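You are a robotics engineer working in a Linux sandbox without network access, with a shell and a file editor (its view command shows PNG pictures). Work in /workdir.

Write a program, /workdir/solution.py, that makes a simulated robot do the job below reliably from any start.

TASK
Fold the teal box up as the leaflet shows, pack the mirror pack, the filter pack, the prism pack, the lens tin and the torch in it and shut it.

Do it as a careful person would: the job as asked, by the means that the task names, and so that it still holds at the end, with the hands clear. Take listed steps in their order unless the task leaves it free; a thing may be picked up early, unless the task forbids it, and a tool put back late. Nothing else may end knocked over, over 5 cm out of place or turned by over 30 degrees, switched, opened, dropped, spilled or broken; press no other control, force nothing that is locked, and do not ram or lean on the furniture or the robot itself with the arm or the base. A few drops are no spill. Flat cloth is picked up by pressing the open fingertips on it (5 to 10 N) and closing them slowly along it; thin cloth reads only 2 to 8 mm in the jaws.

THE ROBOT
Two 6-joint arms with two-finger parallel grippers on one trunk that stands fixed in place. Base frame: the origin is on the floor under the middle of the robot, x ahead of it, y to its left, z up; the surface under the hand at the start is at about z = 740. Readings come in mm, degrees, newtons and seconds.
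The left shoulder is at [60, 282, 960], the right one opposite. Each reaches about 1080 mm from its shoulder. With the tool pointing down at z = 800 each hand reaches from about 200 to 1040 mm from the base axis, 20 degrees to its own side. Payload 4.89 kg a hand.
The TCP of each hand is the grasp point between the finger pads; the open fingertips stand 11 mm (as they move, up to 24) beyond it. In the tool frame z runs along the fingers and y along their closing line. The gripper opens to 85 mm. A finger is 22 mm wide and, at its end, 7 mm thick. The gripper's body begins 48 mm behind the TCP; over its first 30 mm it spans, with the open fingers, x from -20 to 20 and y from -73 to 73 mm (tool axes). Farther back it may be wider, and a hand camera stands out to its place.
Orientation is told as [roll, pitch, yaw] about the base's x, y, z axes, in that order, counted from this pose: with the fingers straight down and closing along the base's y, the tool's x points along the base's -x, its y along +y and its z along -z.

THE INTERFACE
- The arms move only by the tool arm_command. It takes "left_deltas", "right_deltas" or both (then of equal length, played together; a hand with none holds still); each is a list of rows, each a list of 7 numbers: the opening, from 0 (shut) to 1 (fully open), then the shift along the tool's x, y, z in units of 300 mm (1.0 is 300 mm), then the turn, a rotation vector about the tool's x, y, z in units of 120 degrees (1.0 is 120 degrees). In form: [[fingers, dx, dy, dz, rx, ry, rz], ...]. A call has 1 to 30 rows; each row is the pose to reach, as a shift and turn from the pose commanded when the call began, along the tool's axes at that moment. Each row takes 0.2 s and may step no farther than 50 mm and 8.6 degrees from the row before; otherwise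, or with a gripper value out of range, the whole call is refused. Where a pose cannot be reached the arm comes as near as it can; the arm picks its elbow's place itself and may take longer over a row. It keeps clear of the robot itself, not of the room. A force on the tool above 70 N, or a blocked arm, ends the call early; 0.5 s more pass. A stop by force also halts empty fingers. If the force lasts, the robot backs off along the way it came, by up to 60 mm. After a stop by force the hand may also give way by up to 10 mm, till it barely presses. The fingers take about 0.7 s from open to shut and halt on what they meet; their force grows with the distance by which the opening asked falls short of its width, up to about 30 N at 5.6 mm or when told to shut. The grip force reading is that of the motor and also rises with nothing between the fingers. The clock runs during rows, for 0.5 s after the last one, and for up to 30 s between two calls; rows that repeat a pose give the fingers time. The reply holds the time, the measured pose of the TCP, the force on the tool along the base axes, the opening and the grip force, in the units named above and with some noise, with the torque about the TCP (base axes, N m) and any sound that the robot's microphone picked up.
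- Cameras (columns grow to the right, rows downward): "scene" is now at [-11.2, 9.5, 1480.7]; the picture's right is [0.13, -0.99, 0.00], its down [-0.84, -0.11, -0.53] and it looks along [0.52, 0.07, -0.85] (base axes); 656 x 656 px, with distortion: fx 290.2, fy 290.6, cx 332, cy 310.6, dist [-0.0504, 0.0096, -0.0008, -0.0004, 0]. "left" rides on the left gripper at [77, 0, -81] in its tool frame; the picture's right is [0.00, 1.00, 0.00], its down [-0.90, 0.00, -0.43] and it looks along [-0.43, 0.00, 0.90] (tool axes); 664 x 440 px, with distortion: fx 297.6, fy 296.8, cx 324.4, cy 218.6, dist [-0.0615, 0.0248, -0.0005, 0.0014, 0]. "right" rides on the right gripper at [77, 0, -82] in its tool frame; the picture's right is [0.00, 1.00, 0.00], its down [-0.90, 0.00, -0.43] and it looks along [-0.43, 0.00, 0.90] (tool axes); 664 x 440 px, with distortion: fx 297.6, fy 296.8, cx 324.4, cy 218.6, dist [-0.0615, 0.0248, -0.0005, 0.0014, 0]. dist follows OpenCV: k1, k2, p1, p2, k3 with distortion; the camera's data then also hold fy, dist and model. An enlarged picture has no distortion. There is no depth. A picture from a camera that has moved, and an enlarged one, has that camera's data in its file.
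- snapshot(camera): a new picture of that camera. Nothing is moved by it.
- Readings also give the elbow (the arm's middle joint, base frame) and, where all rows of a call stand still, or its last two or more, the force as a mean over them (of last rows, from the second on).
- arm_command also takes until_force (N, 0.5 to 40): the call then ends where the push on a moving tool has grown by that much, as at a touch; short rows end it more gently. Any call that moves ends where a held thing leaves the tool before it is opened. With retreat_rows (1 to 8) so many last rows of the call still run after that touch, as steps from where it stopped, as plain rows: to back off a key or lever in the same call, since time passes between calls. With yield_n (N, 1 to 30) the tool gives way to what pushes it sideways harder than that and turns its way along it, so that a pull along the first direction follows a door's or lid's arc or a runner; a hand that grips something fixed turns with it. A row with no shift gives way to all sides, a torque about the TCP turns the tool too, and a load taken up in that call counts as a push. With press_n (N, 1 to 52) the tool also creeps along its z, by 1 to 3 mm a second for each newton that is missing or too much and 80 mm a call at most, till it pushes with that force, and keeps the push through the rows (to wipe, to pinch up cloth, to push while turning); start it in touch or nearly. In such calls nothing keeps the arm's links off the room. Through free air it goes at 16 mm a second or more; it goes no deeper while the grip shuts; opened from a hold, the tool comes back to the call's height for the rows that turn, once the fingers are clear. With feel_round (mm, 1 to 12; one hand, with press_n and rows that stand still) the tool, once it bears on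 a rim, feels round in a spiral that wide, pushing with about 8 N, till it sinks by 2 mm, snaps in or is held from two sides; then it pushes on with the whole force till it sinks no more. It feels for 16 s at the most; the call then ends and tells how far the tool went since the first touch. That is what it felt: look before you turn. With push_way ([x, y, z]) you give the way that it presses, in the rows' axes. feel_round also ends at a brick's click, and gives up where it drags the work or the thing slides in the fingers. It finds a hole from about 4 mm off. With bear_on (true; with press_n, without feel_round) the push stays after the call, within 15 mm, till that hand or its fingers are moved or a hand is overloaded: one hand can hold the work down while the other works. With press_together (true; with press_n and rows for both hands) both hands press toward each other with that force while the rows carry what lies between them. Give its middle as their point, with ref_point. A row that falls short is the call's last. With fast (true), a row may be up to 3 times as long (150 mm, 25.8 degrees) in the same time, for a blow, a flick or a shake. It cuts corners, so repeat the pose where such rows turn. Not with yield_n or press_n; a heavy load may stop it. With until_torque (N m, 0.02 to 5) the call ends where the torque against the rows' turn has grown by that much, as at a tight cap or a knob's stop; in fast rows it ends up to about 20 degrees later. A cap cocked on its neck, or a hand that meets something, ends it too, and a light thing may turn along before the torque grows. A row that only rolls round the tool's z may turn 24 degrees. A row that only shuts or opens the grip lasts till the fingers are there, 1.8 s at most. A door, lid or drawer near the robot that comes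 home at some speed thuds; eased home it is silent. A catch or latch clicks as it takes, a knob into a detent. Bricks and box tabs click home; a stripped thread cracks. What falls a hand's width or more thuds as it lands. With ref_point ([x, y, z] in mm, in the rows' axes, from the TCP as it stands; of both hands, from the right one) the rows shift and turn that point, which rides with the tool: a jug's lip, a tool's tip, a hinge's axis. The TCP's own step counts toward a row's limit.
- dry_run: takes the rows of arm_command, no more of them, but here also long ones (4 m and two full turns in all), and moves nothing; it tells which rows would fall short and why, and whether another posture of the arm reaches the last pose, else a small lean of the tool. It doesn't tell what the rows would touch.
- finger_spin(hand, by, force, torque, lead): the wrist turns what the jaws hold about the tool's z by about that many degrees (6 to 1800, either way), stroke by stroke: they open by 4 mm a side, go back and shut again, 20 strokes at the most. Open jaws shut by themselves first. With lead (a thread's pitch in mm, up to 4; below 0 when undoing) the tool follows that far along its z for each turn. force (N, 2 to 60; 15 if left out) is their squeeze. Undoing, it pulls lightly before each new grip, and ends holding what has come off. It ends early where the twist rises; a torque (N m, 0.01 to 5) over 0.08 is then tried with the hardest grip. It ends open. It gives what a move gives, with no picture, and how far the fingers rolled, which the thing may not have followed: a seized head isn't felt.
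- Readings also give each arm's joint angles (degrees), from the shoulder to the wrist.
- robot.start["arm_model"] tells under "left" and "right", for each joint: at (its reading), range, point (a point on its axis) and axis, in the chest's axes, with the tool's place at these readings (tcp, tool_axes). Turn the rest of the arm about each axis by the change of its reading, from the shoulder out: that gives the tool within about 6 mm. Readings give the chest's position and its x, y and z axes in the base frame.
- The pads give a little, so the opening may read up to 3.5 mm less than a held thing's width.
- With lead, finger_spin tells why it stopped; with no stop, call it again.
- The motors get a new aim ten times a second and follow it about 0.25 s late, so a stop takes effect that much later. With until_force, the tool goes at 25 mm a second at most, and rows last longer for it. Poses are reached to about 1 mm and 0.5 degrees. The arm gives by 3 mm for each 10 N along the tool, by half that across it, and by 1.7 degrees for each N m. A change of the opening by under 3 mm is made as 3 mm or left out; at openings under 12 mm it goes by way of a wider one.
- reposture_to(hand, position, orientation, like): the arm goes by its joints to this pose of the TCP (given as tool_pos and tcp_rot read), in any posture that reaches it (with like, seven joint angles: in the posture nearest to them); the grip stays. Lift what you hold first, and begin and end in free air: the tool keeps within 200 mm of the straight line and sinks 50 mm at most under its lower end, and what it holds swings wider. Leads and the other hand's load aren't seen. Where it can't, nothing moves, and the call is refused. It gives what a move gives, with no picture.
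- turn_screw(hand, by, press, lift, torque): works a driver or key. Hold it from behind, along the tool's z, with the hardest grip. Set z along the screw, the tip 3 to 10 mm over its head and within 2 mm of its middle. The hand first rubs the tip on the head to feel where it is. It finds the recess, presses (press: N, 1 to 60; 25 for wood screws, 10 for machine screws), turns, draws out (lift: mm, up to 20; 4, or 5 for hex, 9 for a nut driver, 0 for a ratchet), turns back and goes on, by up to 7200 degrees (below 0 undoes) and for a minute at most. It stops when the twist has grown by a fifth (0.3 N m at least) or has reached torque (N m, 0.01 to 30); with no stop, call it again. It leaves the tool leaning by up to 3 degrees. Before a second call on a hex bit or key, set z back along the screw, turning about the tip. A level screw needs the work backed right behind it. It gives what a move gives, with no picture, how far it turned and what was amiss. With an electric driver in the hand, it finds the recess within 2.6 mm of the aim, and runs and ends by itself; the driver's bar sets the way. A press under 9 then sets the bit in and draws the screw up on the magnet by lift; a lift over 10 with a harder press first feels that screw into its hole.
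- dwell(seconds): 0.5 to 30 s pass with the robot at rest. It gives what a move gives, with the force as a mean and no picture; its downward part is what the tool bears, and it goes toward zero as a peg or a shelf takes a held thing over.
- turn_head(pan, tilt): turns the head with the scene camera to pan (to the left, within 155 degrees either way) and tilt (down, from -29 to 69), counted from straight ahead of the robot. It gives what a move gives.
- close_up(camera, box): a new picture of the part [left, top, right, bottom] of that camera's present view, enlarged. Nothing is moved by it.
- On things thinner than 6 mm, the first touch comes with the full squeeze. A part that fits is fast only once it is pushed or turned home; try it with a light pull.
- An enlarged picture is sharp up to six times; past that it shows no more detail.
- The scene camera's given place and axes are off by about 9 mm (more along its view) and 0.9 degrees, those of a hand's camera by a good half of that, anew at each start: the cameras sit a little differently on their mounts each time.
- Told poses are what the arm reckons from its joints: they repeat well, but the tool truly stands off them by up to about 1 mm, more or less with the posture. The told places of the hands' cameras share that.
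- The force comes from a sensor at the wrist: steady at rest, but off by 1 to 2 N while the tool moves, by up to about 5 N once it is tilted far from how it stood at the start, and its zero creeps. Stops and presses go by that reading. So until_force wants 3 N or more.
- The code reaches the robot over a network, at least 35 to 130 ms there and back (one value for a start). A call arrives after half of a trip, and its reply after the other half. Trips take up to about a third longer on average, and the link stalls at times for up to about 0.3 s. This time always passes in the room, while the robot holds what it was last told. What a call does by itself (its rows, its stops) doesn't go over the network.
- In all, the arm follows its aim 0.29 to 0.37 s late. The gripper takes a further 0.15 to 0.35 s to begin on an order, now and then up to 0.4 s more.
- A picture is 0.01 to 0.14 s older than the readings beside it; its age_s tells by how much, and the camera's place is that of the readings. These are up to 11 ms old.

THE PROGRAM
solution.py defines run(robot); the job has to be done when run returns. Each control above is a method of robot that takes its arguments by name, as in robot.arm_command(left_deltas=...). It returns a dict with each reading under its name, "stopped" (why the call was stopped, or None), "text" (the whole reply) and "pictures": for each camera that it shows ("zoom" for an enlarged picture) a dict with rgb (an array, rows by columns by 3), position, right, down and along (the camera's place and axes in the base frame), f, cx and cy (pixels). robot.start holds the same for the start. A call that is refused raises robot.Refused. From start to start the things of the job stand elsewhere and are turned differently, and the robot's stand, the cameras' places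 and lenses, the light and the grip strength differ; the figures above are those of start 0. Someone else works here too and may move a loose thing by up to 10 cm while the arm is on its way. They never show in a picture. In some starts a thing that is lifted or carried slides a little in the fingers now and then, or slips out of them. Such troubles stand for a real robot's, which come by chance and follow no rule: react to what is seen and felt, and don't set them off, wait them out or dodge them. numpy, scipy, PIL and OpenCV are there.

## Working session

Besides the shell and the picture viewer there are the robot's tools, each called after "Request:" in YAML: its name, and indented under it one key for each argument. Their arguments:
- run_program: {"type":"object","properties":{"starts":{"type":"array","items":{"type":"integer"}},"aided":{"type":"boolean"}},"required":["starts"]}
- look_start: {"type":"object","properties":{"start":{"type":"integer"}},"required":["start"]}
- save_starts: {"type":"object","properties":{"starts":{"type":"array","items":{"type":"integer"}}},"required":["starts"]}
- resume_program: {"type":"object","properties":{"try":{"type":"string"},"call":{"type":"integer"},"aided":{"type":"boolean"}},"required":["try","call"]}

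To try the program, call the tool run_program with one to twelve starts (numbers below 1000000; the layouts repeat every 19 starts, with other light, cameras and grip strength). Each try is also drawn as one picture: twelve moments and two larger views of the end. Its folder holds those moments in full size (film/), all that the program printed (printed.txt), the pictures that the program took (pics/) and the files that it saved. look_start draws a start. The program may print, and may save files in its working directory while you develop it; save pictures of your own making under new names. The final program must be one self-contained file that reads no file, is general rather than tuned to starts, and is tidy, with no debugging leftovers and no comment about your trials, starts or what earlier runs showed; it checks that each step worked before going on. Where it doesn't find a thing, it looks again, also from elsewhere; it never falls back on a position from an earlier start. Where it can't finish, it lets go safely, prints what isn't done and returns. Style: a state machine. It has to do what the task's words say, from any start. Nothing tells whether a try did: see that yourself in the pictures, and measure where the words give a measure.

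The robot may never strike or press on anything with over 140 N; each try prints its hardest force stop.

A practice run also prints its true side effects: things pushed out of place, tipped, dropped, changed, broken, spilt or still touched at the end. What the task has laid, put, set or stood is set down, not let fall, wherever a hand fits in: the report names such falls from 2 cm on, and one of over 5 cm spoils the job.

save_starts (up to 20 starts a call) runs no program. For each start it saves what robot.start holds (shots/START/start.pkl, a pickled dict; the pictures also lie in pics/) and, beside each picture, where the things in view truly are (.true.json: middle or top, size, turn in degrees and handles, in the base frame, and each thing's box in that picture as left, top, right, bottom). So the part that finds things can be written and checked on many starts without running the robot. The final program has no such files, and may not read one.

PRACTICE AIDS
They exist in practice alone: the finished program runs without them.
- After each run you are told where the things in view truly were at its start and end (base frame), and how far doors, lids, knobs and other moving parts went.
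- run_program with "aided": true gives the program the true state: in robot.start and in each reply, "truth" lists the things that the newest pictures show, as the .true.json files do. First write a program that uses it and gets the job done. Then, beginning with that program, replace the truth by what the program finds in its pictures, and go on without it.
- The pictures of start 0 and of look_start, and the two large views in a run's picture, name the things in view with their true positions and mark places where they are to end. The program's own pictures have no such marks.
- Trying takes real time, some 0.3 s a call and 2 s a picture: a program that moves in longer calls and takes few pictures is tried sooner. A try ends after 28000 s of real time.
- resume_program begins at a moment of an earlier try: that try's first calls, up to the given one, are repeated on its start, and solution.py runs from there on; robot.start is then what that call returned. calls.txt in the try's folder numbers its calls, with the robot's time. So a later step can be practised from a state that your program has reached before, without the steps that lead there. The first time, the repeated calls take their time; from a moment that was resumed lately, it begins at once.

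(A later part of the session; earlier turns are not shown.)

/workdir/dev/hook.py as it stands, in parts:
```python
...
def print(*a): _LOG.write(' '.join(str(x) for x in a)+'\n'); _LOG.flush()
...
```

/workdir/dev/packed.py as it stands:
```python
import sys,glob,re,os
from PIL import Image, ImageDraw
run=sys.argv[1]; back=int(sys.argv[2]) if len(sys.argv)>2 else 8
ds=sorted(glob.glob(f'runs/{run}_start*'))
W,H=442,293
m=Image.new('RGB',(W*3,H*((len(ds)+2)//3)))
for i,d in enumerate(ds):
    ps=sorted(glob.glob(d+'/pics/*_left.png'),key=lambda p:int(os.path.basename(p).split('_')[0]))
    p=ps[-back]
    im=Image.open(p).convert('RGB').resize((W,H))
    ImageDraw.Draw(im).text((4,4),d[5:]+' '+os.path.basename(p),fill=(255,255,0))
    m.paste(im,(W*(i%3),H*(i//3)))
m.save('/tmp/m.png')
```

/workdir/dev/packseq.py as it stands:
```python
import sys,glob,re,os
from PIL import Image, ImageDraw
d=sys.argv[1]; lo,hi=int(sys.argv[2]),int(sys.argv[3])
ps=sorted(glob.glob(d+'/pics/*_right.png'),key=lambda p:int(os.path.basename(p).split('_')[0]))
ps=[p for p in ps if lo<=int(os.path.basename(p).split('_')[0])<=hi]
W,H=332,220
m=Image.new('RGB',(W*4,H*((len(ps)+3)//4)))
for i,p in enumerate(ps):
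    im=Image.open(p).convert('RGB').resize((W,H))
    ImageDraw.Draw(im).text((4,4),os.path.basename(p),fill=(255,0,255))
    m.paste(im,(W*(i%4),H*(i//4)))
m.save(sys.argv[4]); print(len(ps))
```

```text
truly, parts that move: teal box right side turns from 90 (shut) to 0 (open) degrees: 0 at the start, 0 to 146.7 on the way, 89.9 at the end; teal box right front ear turns from 90 (shut) to 0 (open) degrees: -0 at the start, -27.9 to 136.1 on the way, 89.6 at the end; teal box front wall turns from 90 (shut) to 0 (open) degrees: -0 at the start, -0 to 90.8 on the way, 89.4 at the end; teal box wall top turns from 90 (shut) to 0 (open) degrees: -0 at the start, -0 to 98.3 on the way, 91.7 at the end; teal box inner wall turns from 90 (shut) to 0 (open) degrees: 0 at the start, 0 to 109.2 on the way, 87.4 at the end; teal box right back ear turns from 90 (shut) to 0 (open) degrees: 0 at the start, -27.9 to 145.6 on the way, 89.6 at the end; teal box back wall turns from 90 (shut) to 0 (open) degrees: -0 at the start, -0.1 to 90.5 on the way, 88.5 at the end; teal box left side turns from 90 (shut) to 0 (open) degrees: 0 at the start, 0 to 146.7 on the way, 89.9 at the end
The box is packed and shut.

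start 247: the program ran to its end; ended at 1145 s after 528 calls; force stops 0; side effects: none; picture: runs/072_start247/film.png
truly, at the start (base frame, mm): teal box middle [476.0, 216.0, 741.0], turned -80.0 degrees; mirror pack middle [486.0, -93.0, 753.0], turned -90.0 degrees; teal box inside top [478.0, 216.0, 743.0], turned -80.0 degrees; filter pack middle [486.0, -183.0, 752.0], turned -90.0 degrees; prism pack middle [401.0, -93.0, 755.0], turned -90.0 degrees; lens tin middle [401.0, -183.0, 753.0], turned -90.0 degrees; torch middle [316.0, -137.0, 753.0], turned -90.0 degrees; blue cloth middle [611.0, -359.0, 766.0], its own corners [[733.0, -355.0, 745.0], [625.0, -395.0, 745.0], [490.0, -385.0, 764.0], [623.0, -365.0, 792.0]], 20% lying open; grey tray middle [635.0, -385.0, 752.0], turned 180.0 degrees; teal box back wall middle [590.0, 235.0, 741.0], turned to -0.0 degrees (shut 90.0, open 0.0); teal box right side middle [494.0, 107.0, 741.0], turned to 0.0 degrees (shut 90.0, open 0.0); teal box left side middle [458.0, 325.0, 741.0], turned to 0.0 degrees (shut 90.0, open 0.0); teal box right back ear middle [608.0, 126.0, 741.0], turned to 0.0 degrees (shut 90.0, open 0.0); teal box left back ear middle [571.0, 344.0, 741.0], turned to 0.0 degrees (shut 90.0, open 0.0); cream goods tray middle [401.0, -138.0, 746.0], turned -90.0 degrees; teal box front wall middle [362.0, 197.0, 741.0], turned to -0.0 degrees (shut 90.0, open 0.0)
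truly, at the end (base frame, mm): teal box middle [434.0, 291.0, 741.0], turned -90.0 degrees; teal box inside top [436.0, 291.0, 743.0], turned -90.0 degrees; cream goods tray middle [401.0, -138.0, 746.0], turned -90.0 degrees; teal box left lid wing middle [437.0, 374.0, 770.0], turned to 87.7 degrees (shut 90.0, open 0.0); teal box left side middle [434.0, 378.0, 766.0], turned to 89.6 degrees (shut 90.0, open 0.0); orange t-shirt middle [645.0, 705.0, 746.0], its own corners (two of the hem, then the upper outer ends) [[811.0, 829.0, 742.0], [479.0, 829.0, 742.0], [576.0, 726.0, 745.0], [714.0, 721.0, 745.0]], the middle of its top edge [645.0, 805.0, 746.0], 49% lying open; teal box lid middle [440.0, 291.0, 789.0], turned to 91.6 degrees (shut 90.0, open 0.0); teal box right side middle [434.0, 205.0, 766.0], turned to 89.4 degrees (shut 90.0, open 0.0); teal box right lid wing middle [437.0, 209.0, 770.0], turned to 87.7 degrees (shut 90.0, open 0.0); teal box wall top middle [345.0, 292.0, 789.0], turned to 91.4 degrees (shut 90.0, open 0.0); teal box back wall middle [526.0, 291.0, 766.0], turned to 88.8 degrees (shut 90.0, open 0.0); teal box lid flap middle [353.0, 292.0, 769.0], turned to 88.3 degrees (shut 90.0, open 0.0); teal box inner wall middle [349.0, 292.0, 766.0], turned to 87.7 degrees (shut 90.0, open 0.0); teal box front wall middle [342.0, 292.0, 766.0], turned to 89.4 degrees (shut 90.0, open 0.0); blue cloth middle [611.0, -359.0, 766.0], its own corners [[733.0, -355.0, 745.0], [625.0, -395.0, 745.0], [490.0, -385.0, 764.0], [623.0, -365.0, 792.0]], 20% lying open; grey tray middle [635.0, -385.0, 752.0], turned 180.0 degrees
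truly, parts that move: teal box back wall turns from 90 (shut) to 0 (open) degrees: -0 at the start, -0 to 90.5 on the way, 88.8 at the end; teal box right side turns from 90 (shut) to 0 (open) degrees: 0 at the start, 0 to 145.5 on the way, 89.4 at the end; teal box left side turns from 90 (shut) to 0 (open) degrees: 0 at the start, 0 to 146.9 on the way, 89.6 at the end; teal box right back ear turns from 90 (shut) to 0 (open) degrees: 0 at the start, -26.1 to 147.8 on the way, 89.5 at the end; teal box left back ear turns from 90 (shut) to 0 (open) degrees: 0 at the start, -28.8 to 146.3 on the way, 89.5 at the end; teal box front wall turns from 90 (shut) to 0 (open) degrees: -0 at the start, -0 to 90.5 on the way, 89.4 at the end; teal box right front ear turns from 90 (shut) to 0 (open) degrees: -0 at the start, -26.2 to 136 on the way, 89.6 at the end; teal box lid turns from 90 (shut) to 0 (open) degrees: 0 at the start, -0.2 to 91.6 on the way, 91.6 at the end
The box is packed and shut.
```

```bash
cd /workdir && python3 dev/packed.py 072 7 && cp /tmp/m.png /tmp/packed.png && python3 dev/packed.py 072 1 && cp /tmp/m.png /tmp/shut.png; python3 dev/packseq.py runs/072_start236 400 700 /tmp/seq.png
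```

```text
22
```

View /tmp/packed.png

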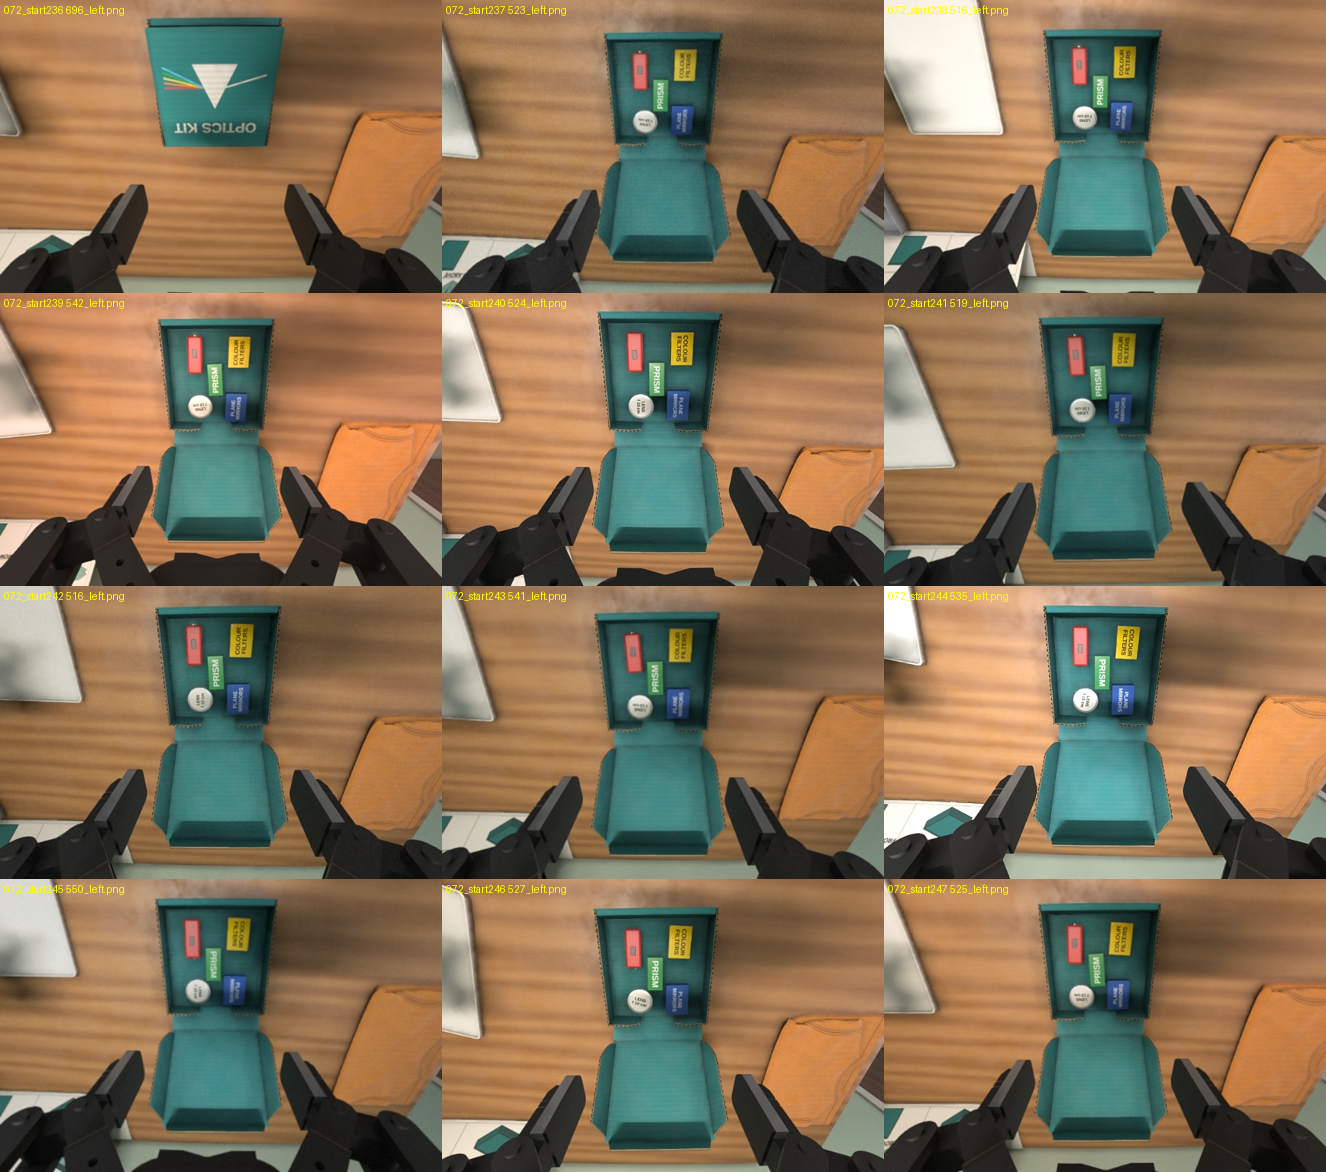

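View /tmp/shut.png

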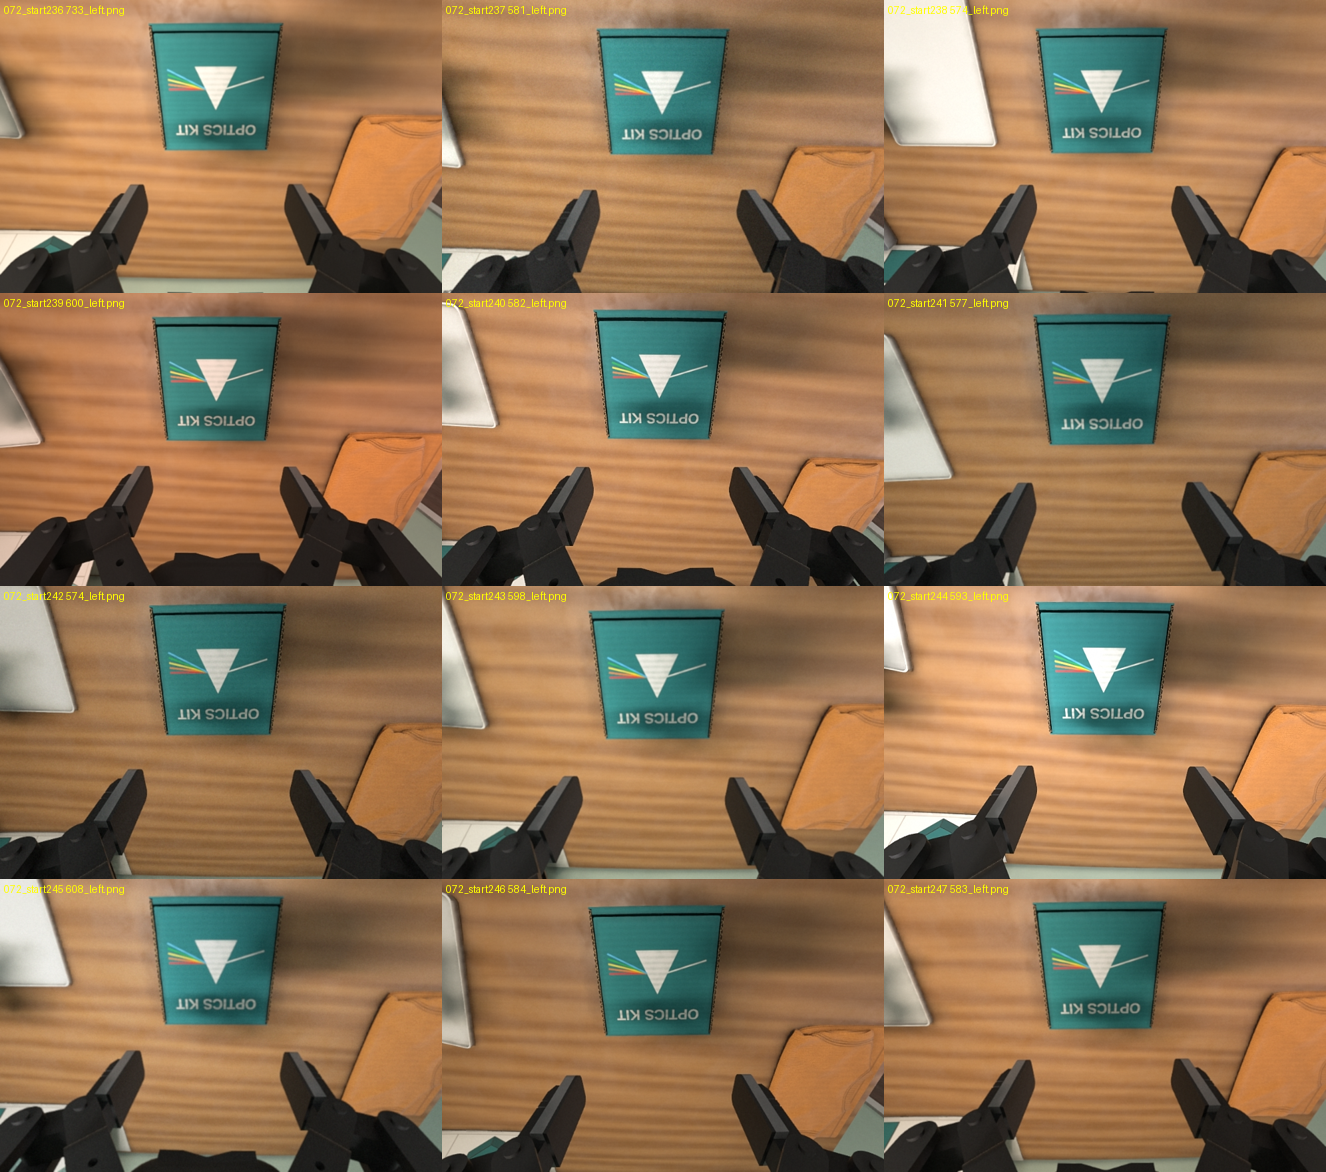

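View /tmp/seq.png

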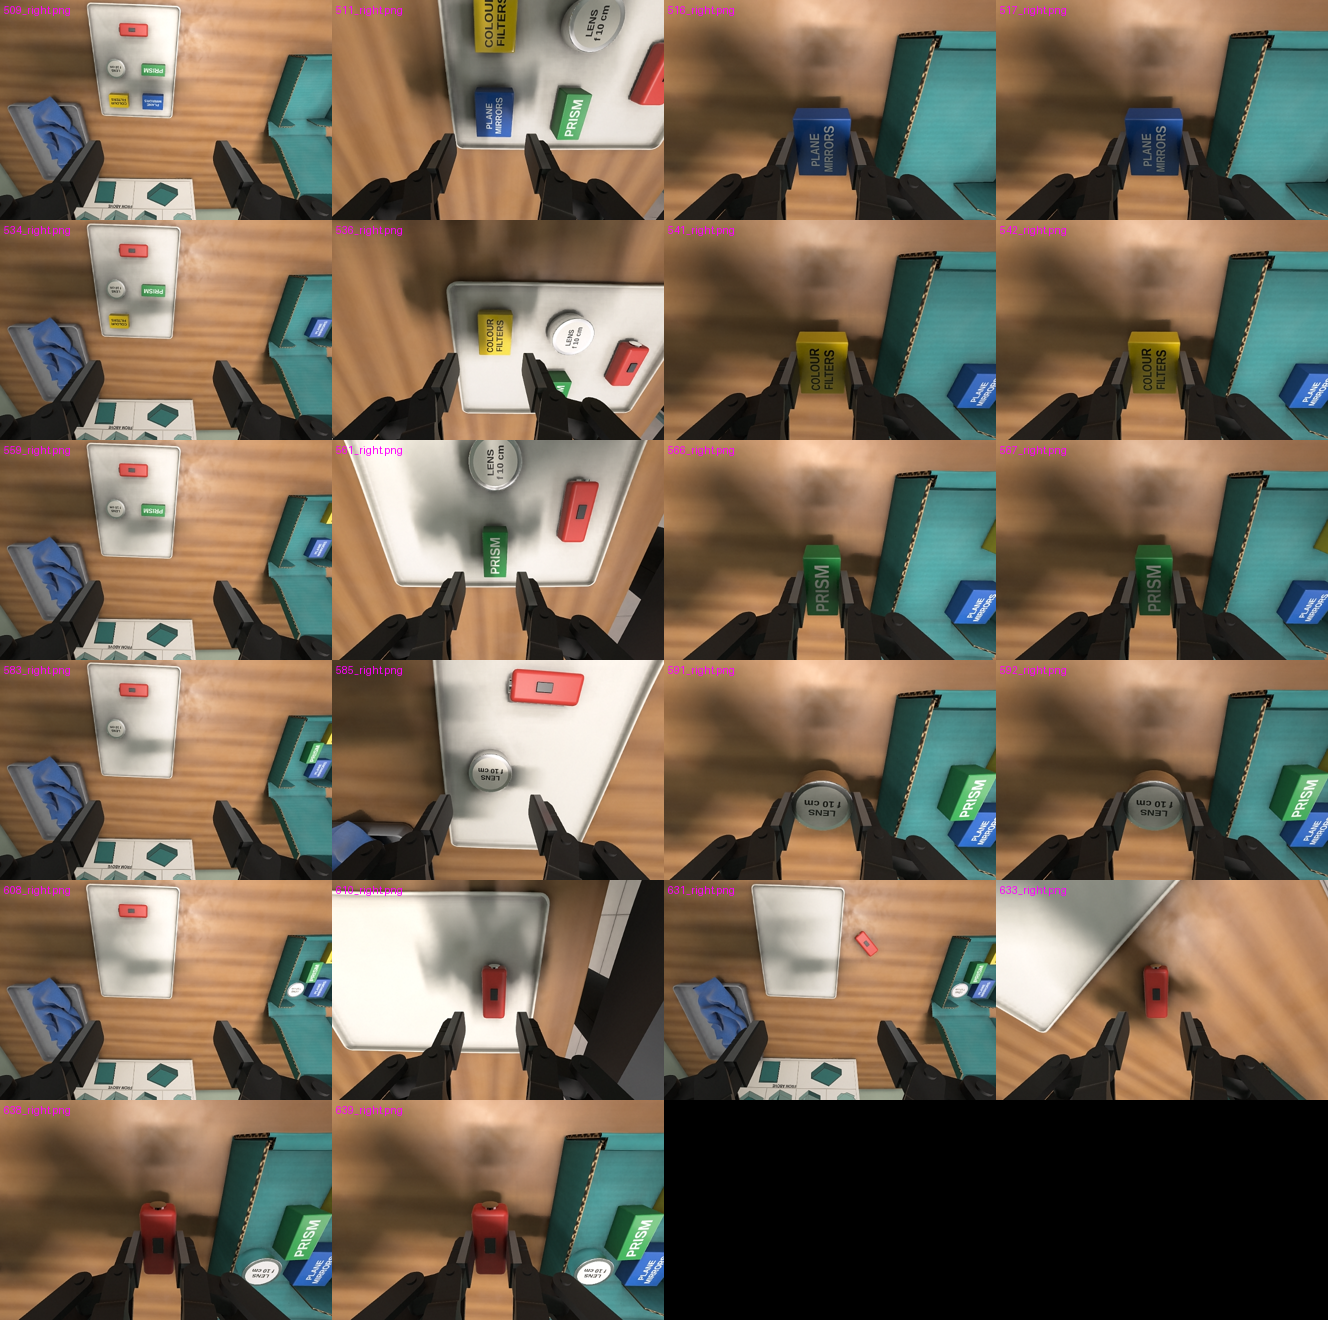

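```bash
cd /workdir && python3 - <<'EOF'
from PIL import Image, ImageDraw
import glob,os
ps=sorted(glob.glob('runs/072_start236/pics/*_left.png'),key=lambda p:int(os.path.basename(p).split('_')[0]))
num=lambda p:int(os.path.basename(p).split('_')[0])
print([num(p) for p in ps])
sel=[p for i,p in enumerate(ps) if i and num(p)-num(ps[i-1]) in (2,3) and not (520<num(p)<640)]
print(len(sel))
W,H=266,176
m=Image.new('RGB',(W*5,H*((len(sel)+4)//5)))
for i,p in enumerate(sel):
    im=Image.open(p).convert('RGB').resize((W,H)); ImageDraw.Draw(im).text((4,4),os.path.basename(p),fill=(255,0,255)); m.paste(im,(W*(i%5),H*(i//5)))
m.save('/tmp/m.png')
EOF
```

```text
[0, 6, 8, 12, 31, 33, 37, 59, 84, 86, 88, 100, 102, 129, 131, 164, 166, 172, 201, 203, 229, 231, 256, 258, 283, 285, 310, 312, 314, 324, 326, 367, 369, 371, 380, 382, 387, 407, 409, 414, 430, 432, 437, 454, 456, 461, 479, 481, 486, 503, 505, 528, 530, 553, 555, 577, 579, 602, 604, 625, 627, 649, 651, 673, 675, 694, 696, 707, 709, 719, 721, 731, 733]
28
```

View /tmp/m.png

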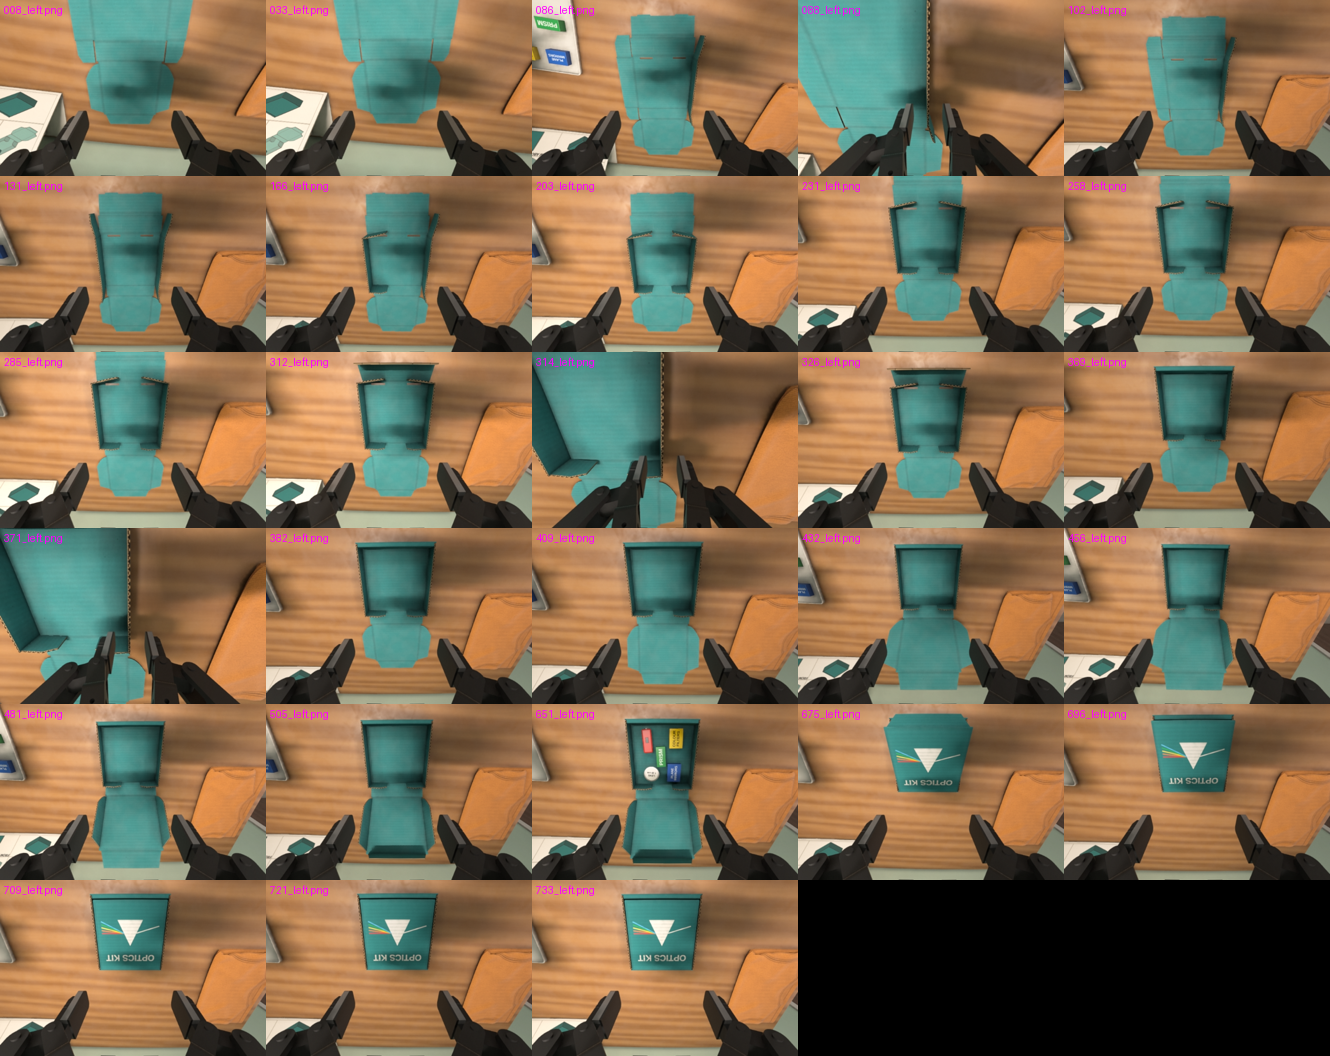

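```bash
cd /workdir && cmp solution.py dev/solution_v2_final.py && echo same && wc -l solution.py && ls && ls dev dev/final
```

```text
same
1551 solution.py
__pycache__
dev
pics
runs
shots
solution.py
start0
dev:
build.py
e1.py
e10.py
e11.py
e12.py
e13.py
e14.py
e15.py
e16.py
e17.py
e18.py
e19.py
e2.py
e20.py
e3.py
e4.py
e5.py
e6.py
e7.py
e8.py
e9.py
ed.py
final
final_v1
final_v2
hook.py
ik.py
lib0.py
lib1.py
lib2.py
log.sh
mk.sh
mock.py
mont.py
packed.py
packseq.py
rec.py
rect.py
roll.sh
scen.sh
solution_v1_final.py
solution_v2_final.py
sum.sh
t_agree.py
t_corner.py
t_disc.py
t_goods.py
t_measure.py
t_roll.py
tail.py
tinset.py
truth.py
vis.py

dev/final:
00_head.py
10_model.py
20_vision.py
30_goods.py
40_arms.py
50_poses.py
60_job.py
```

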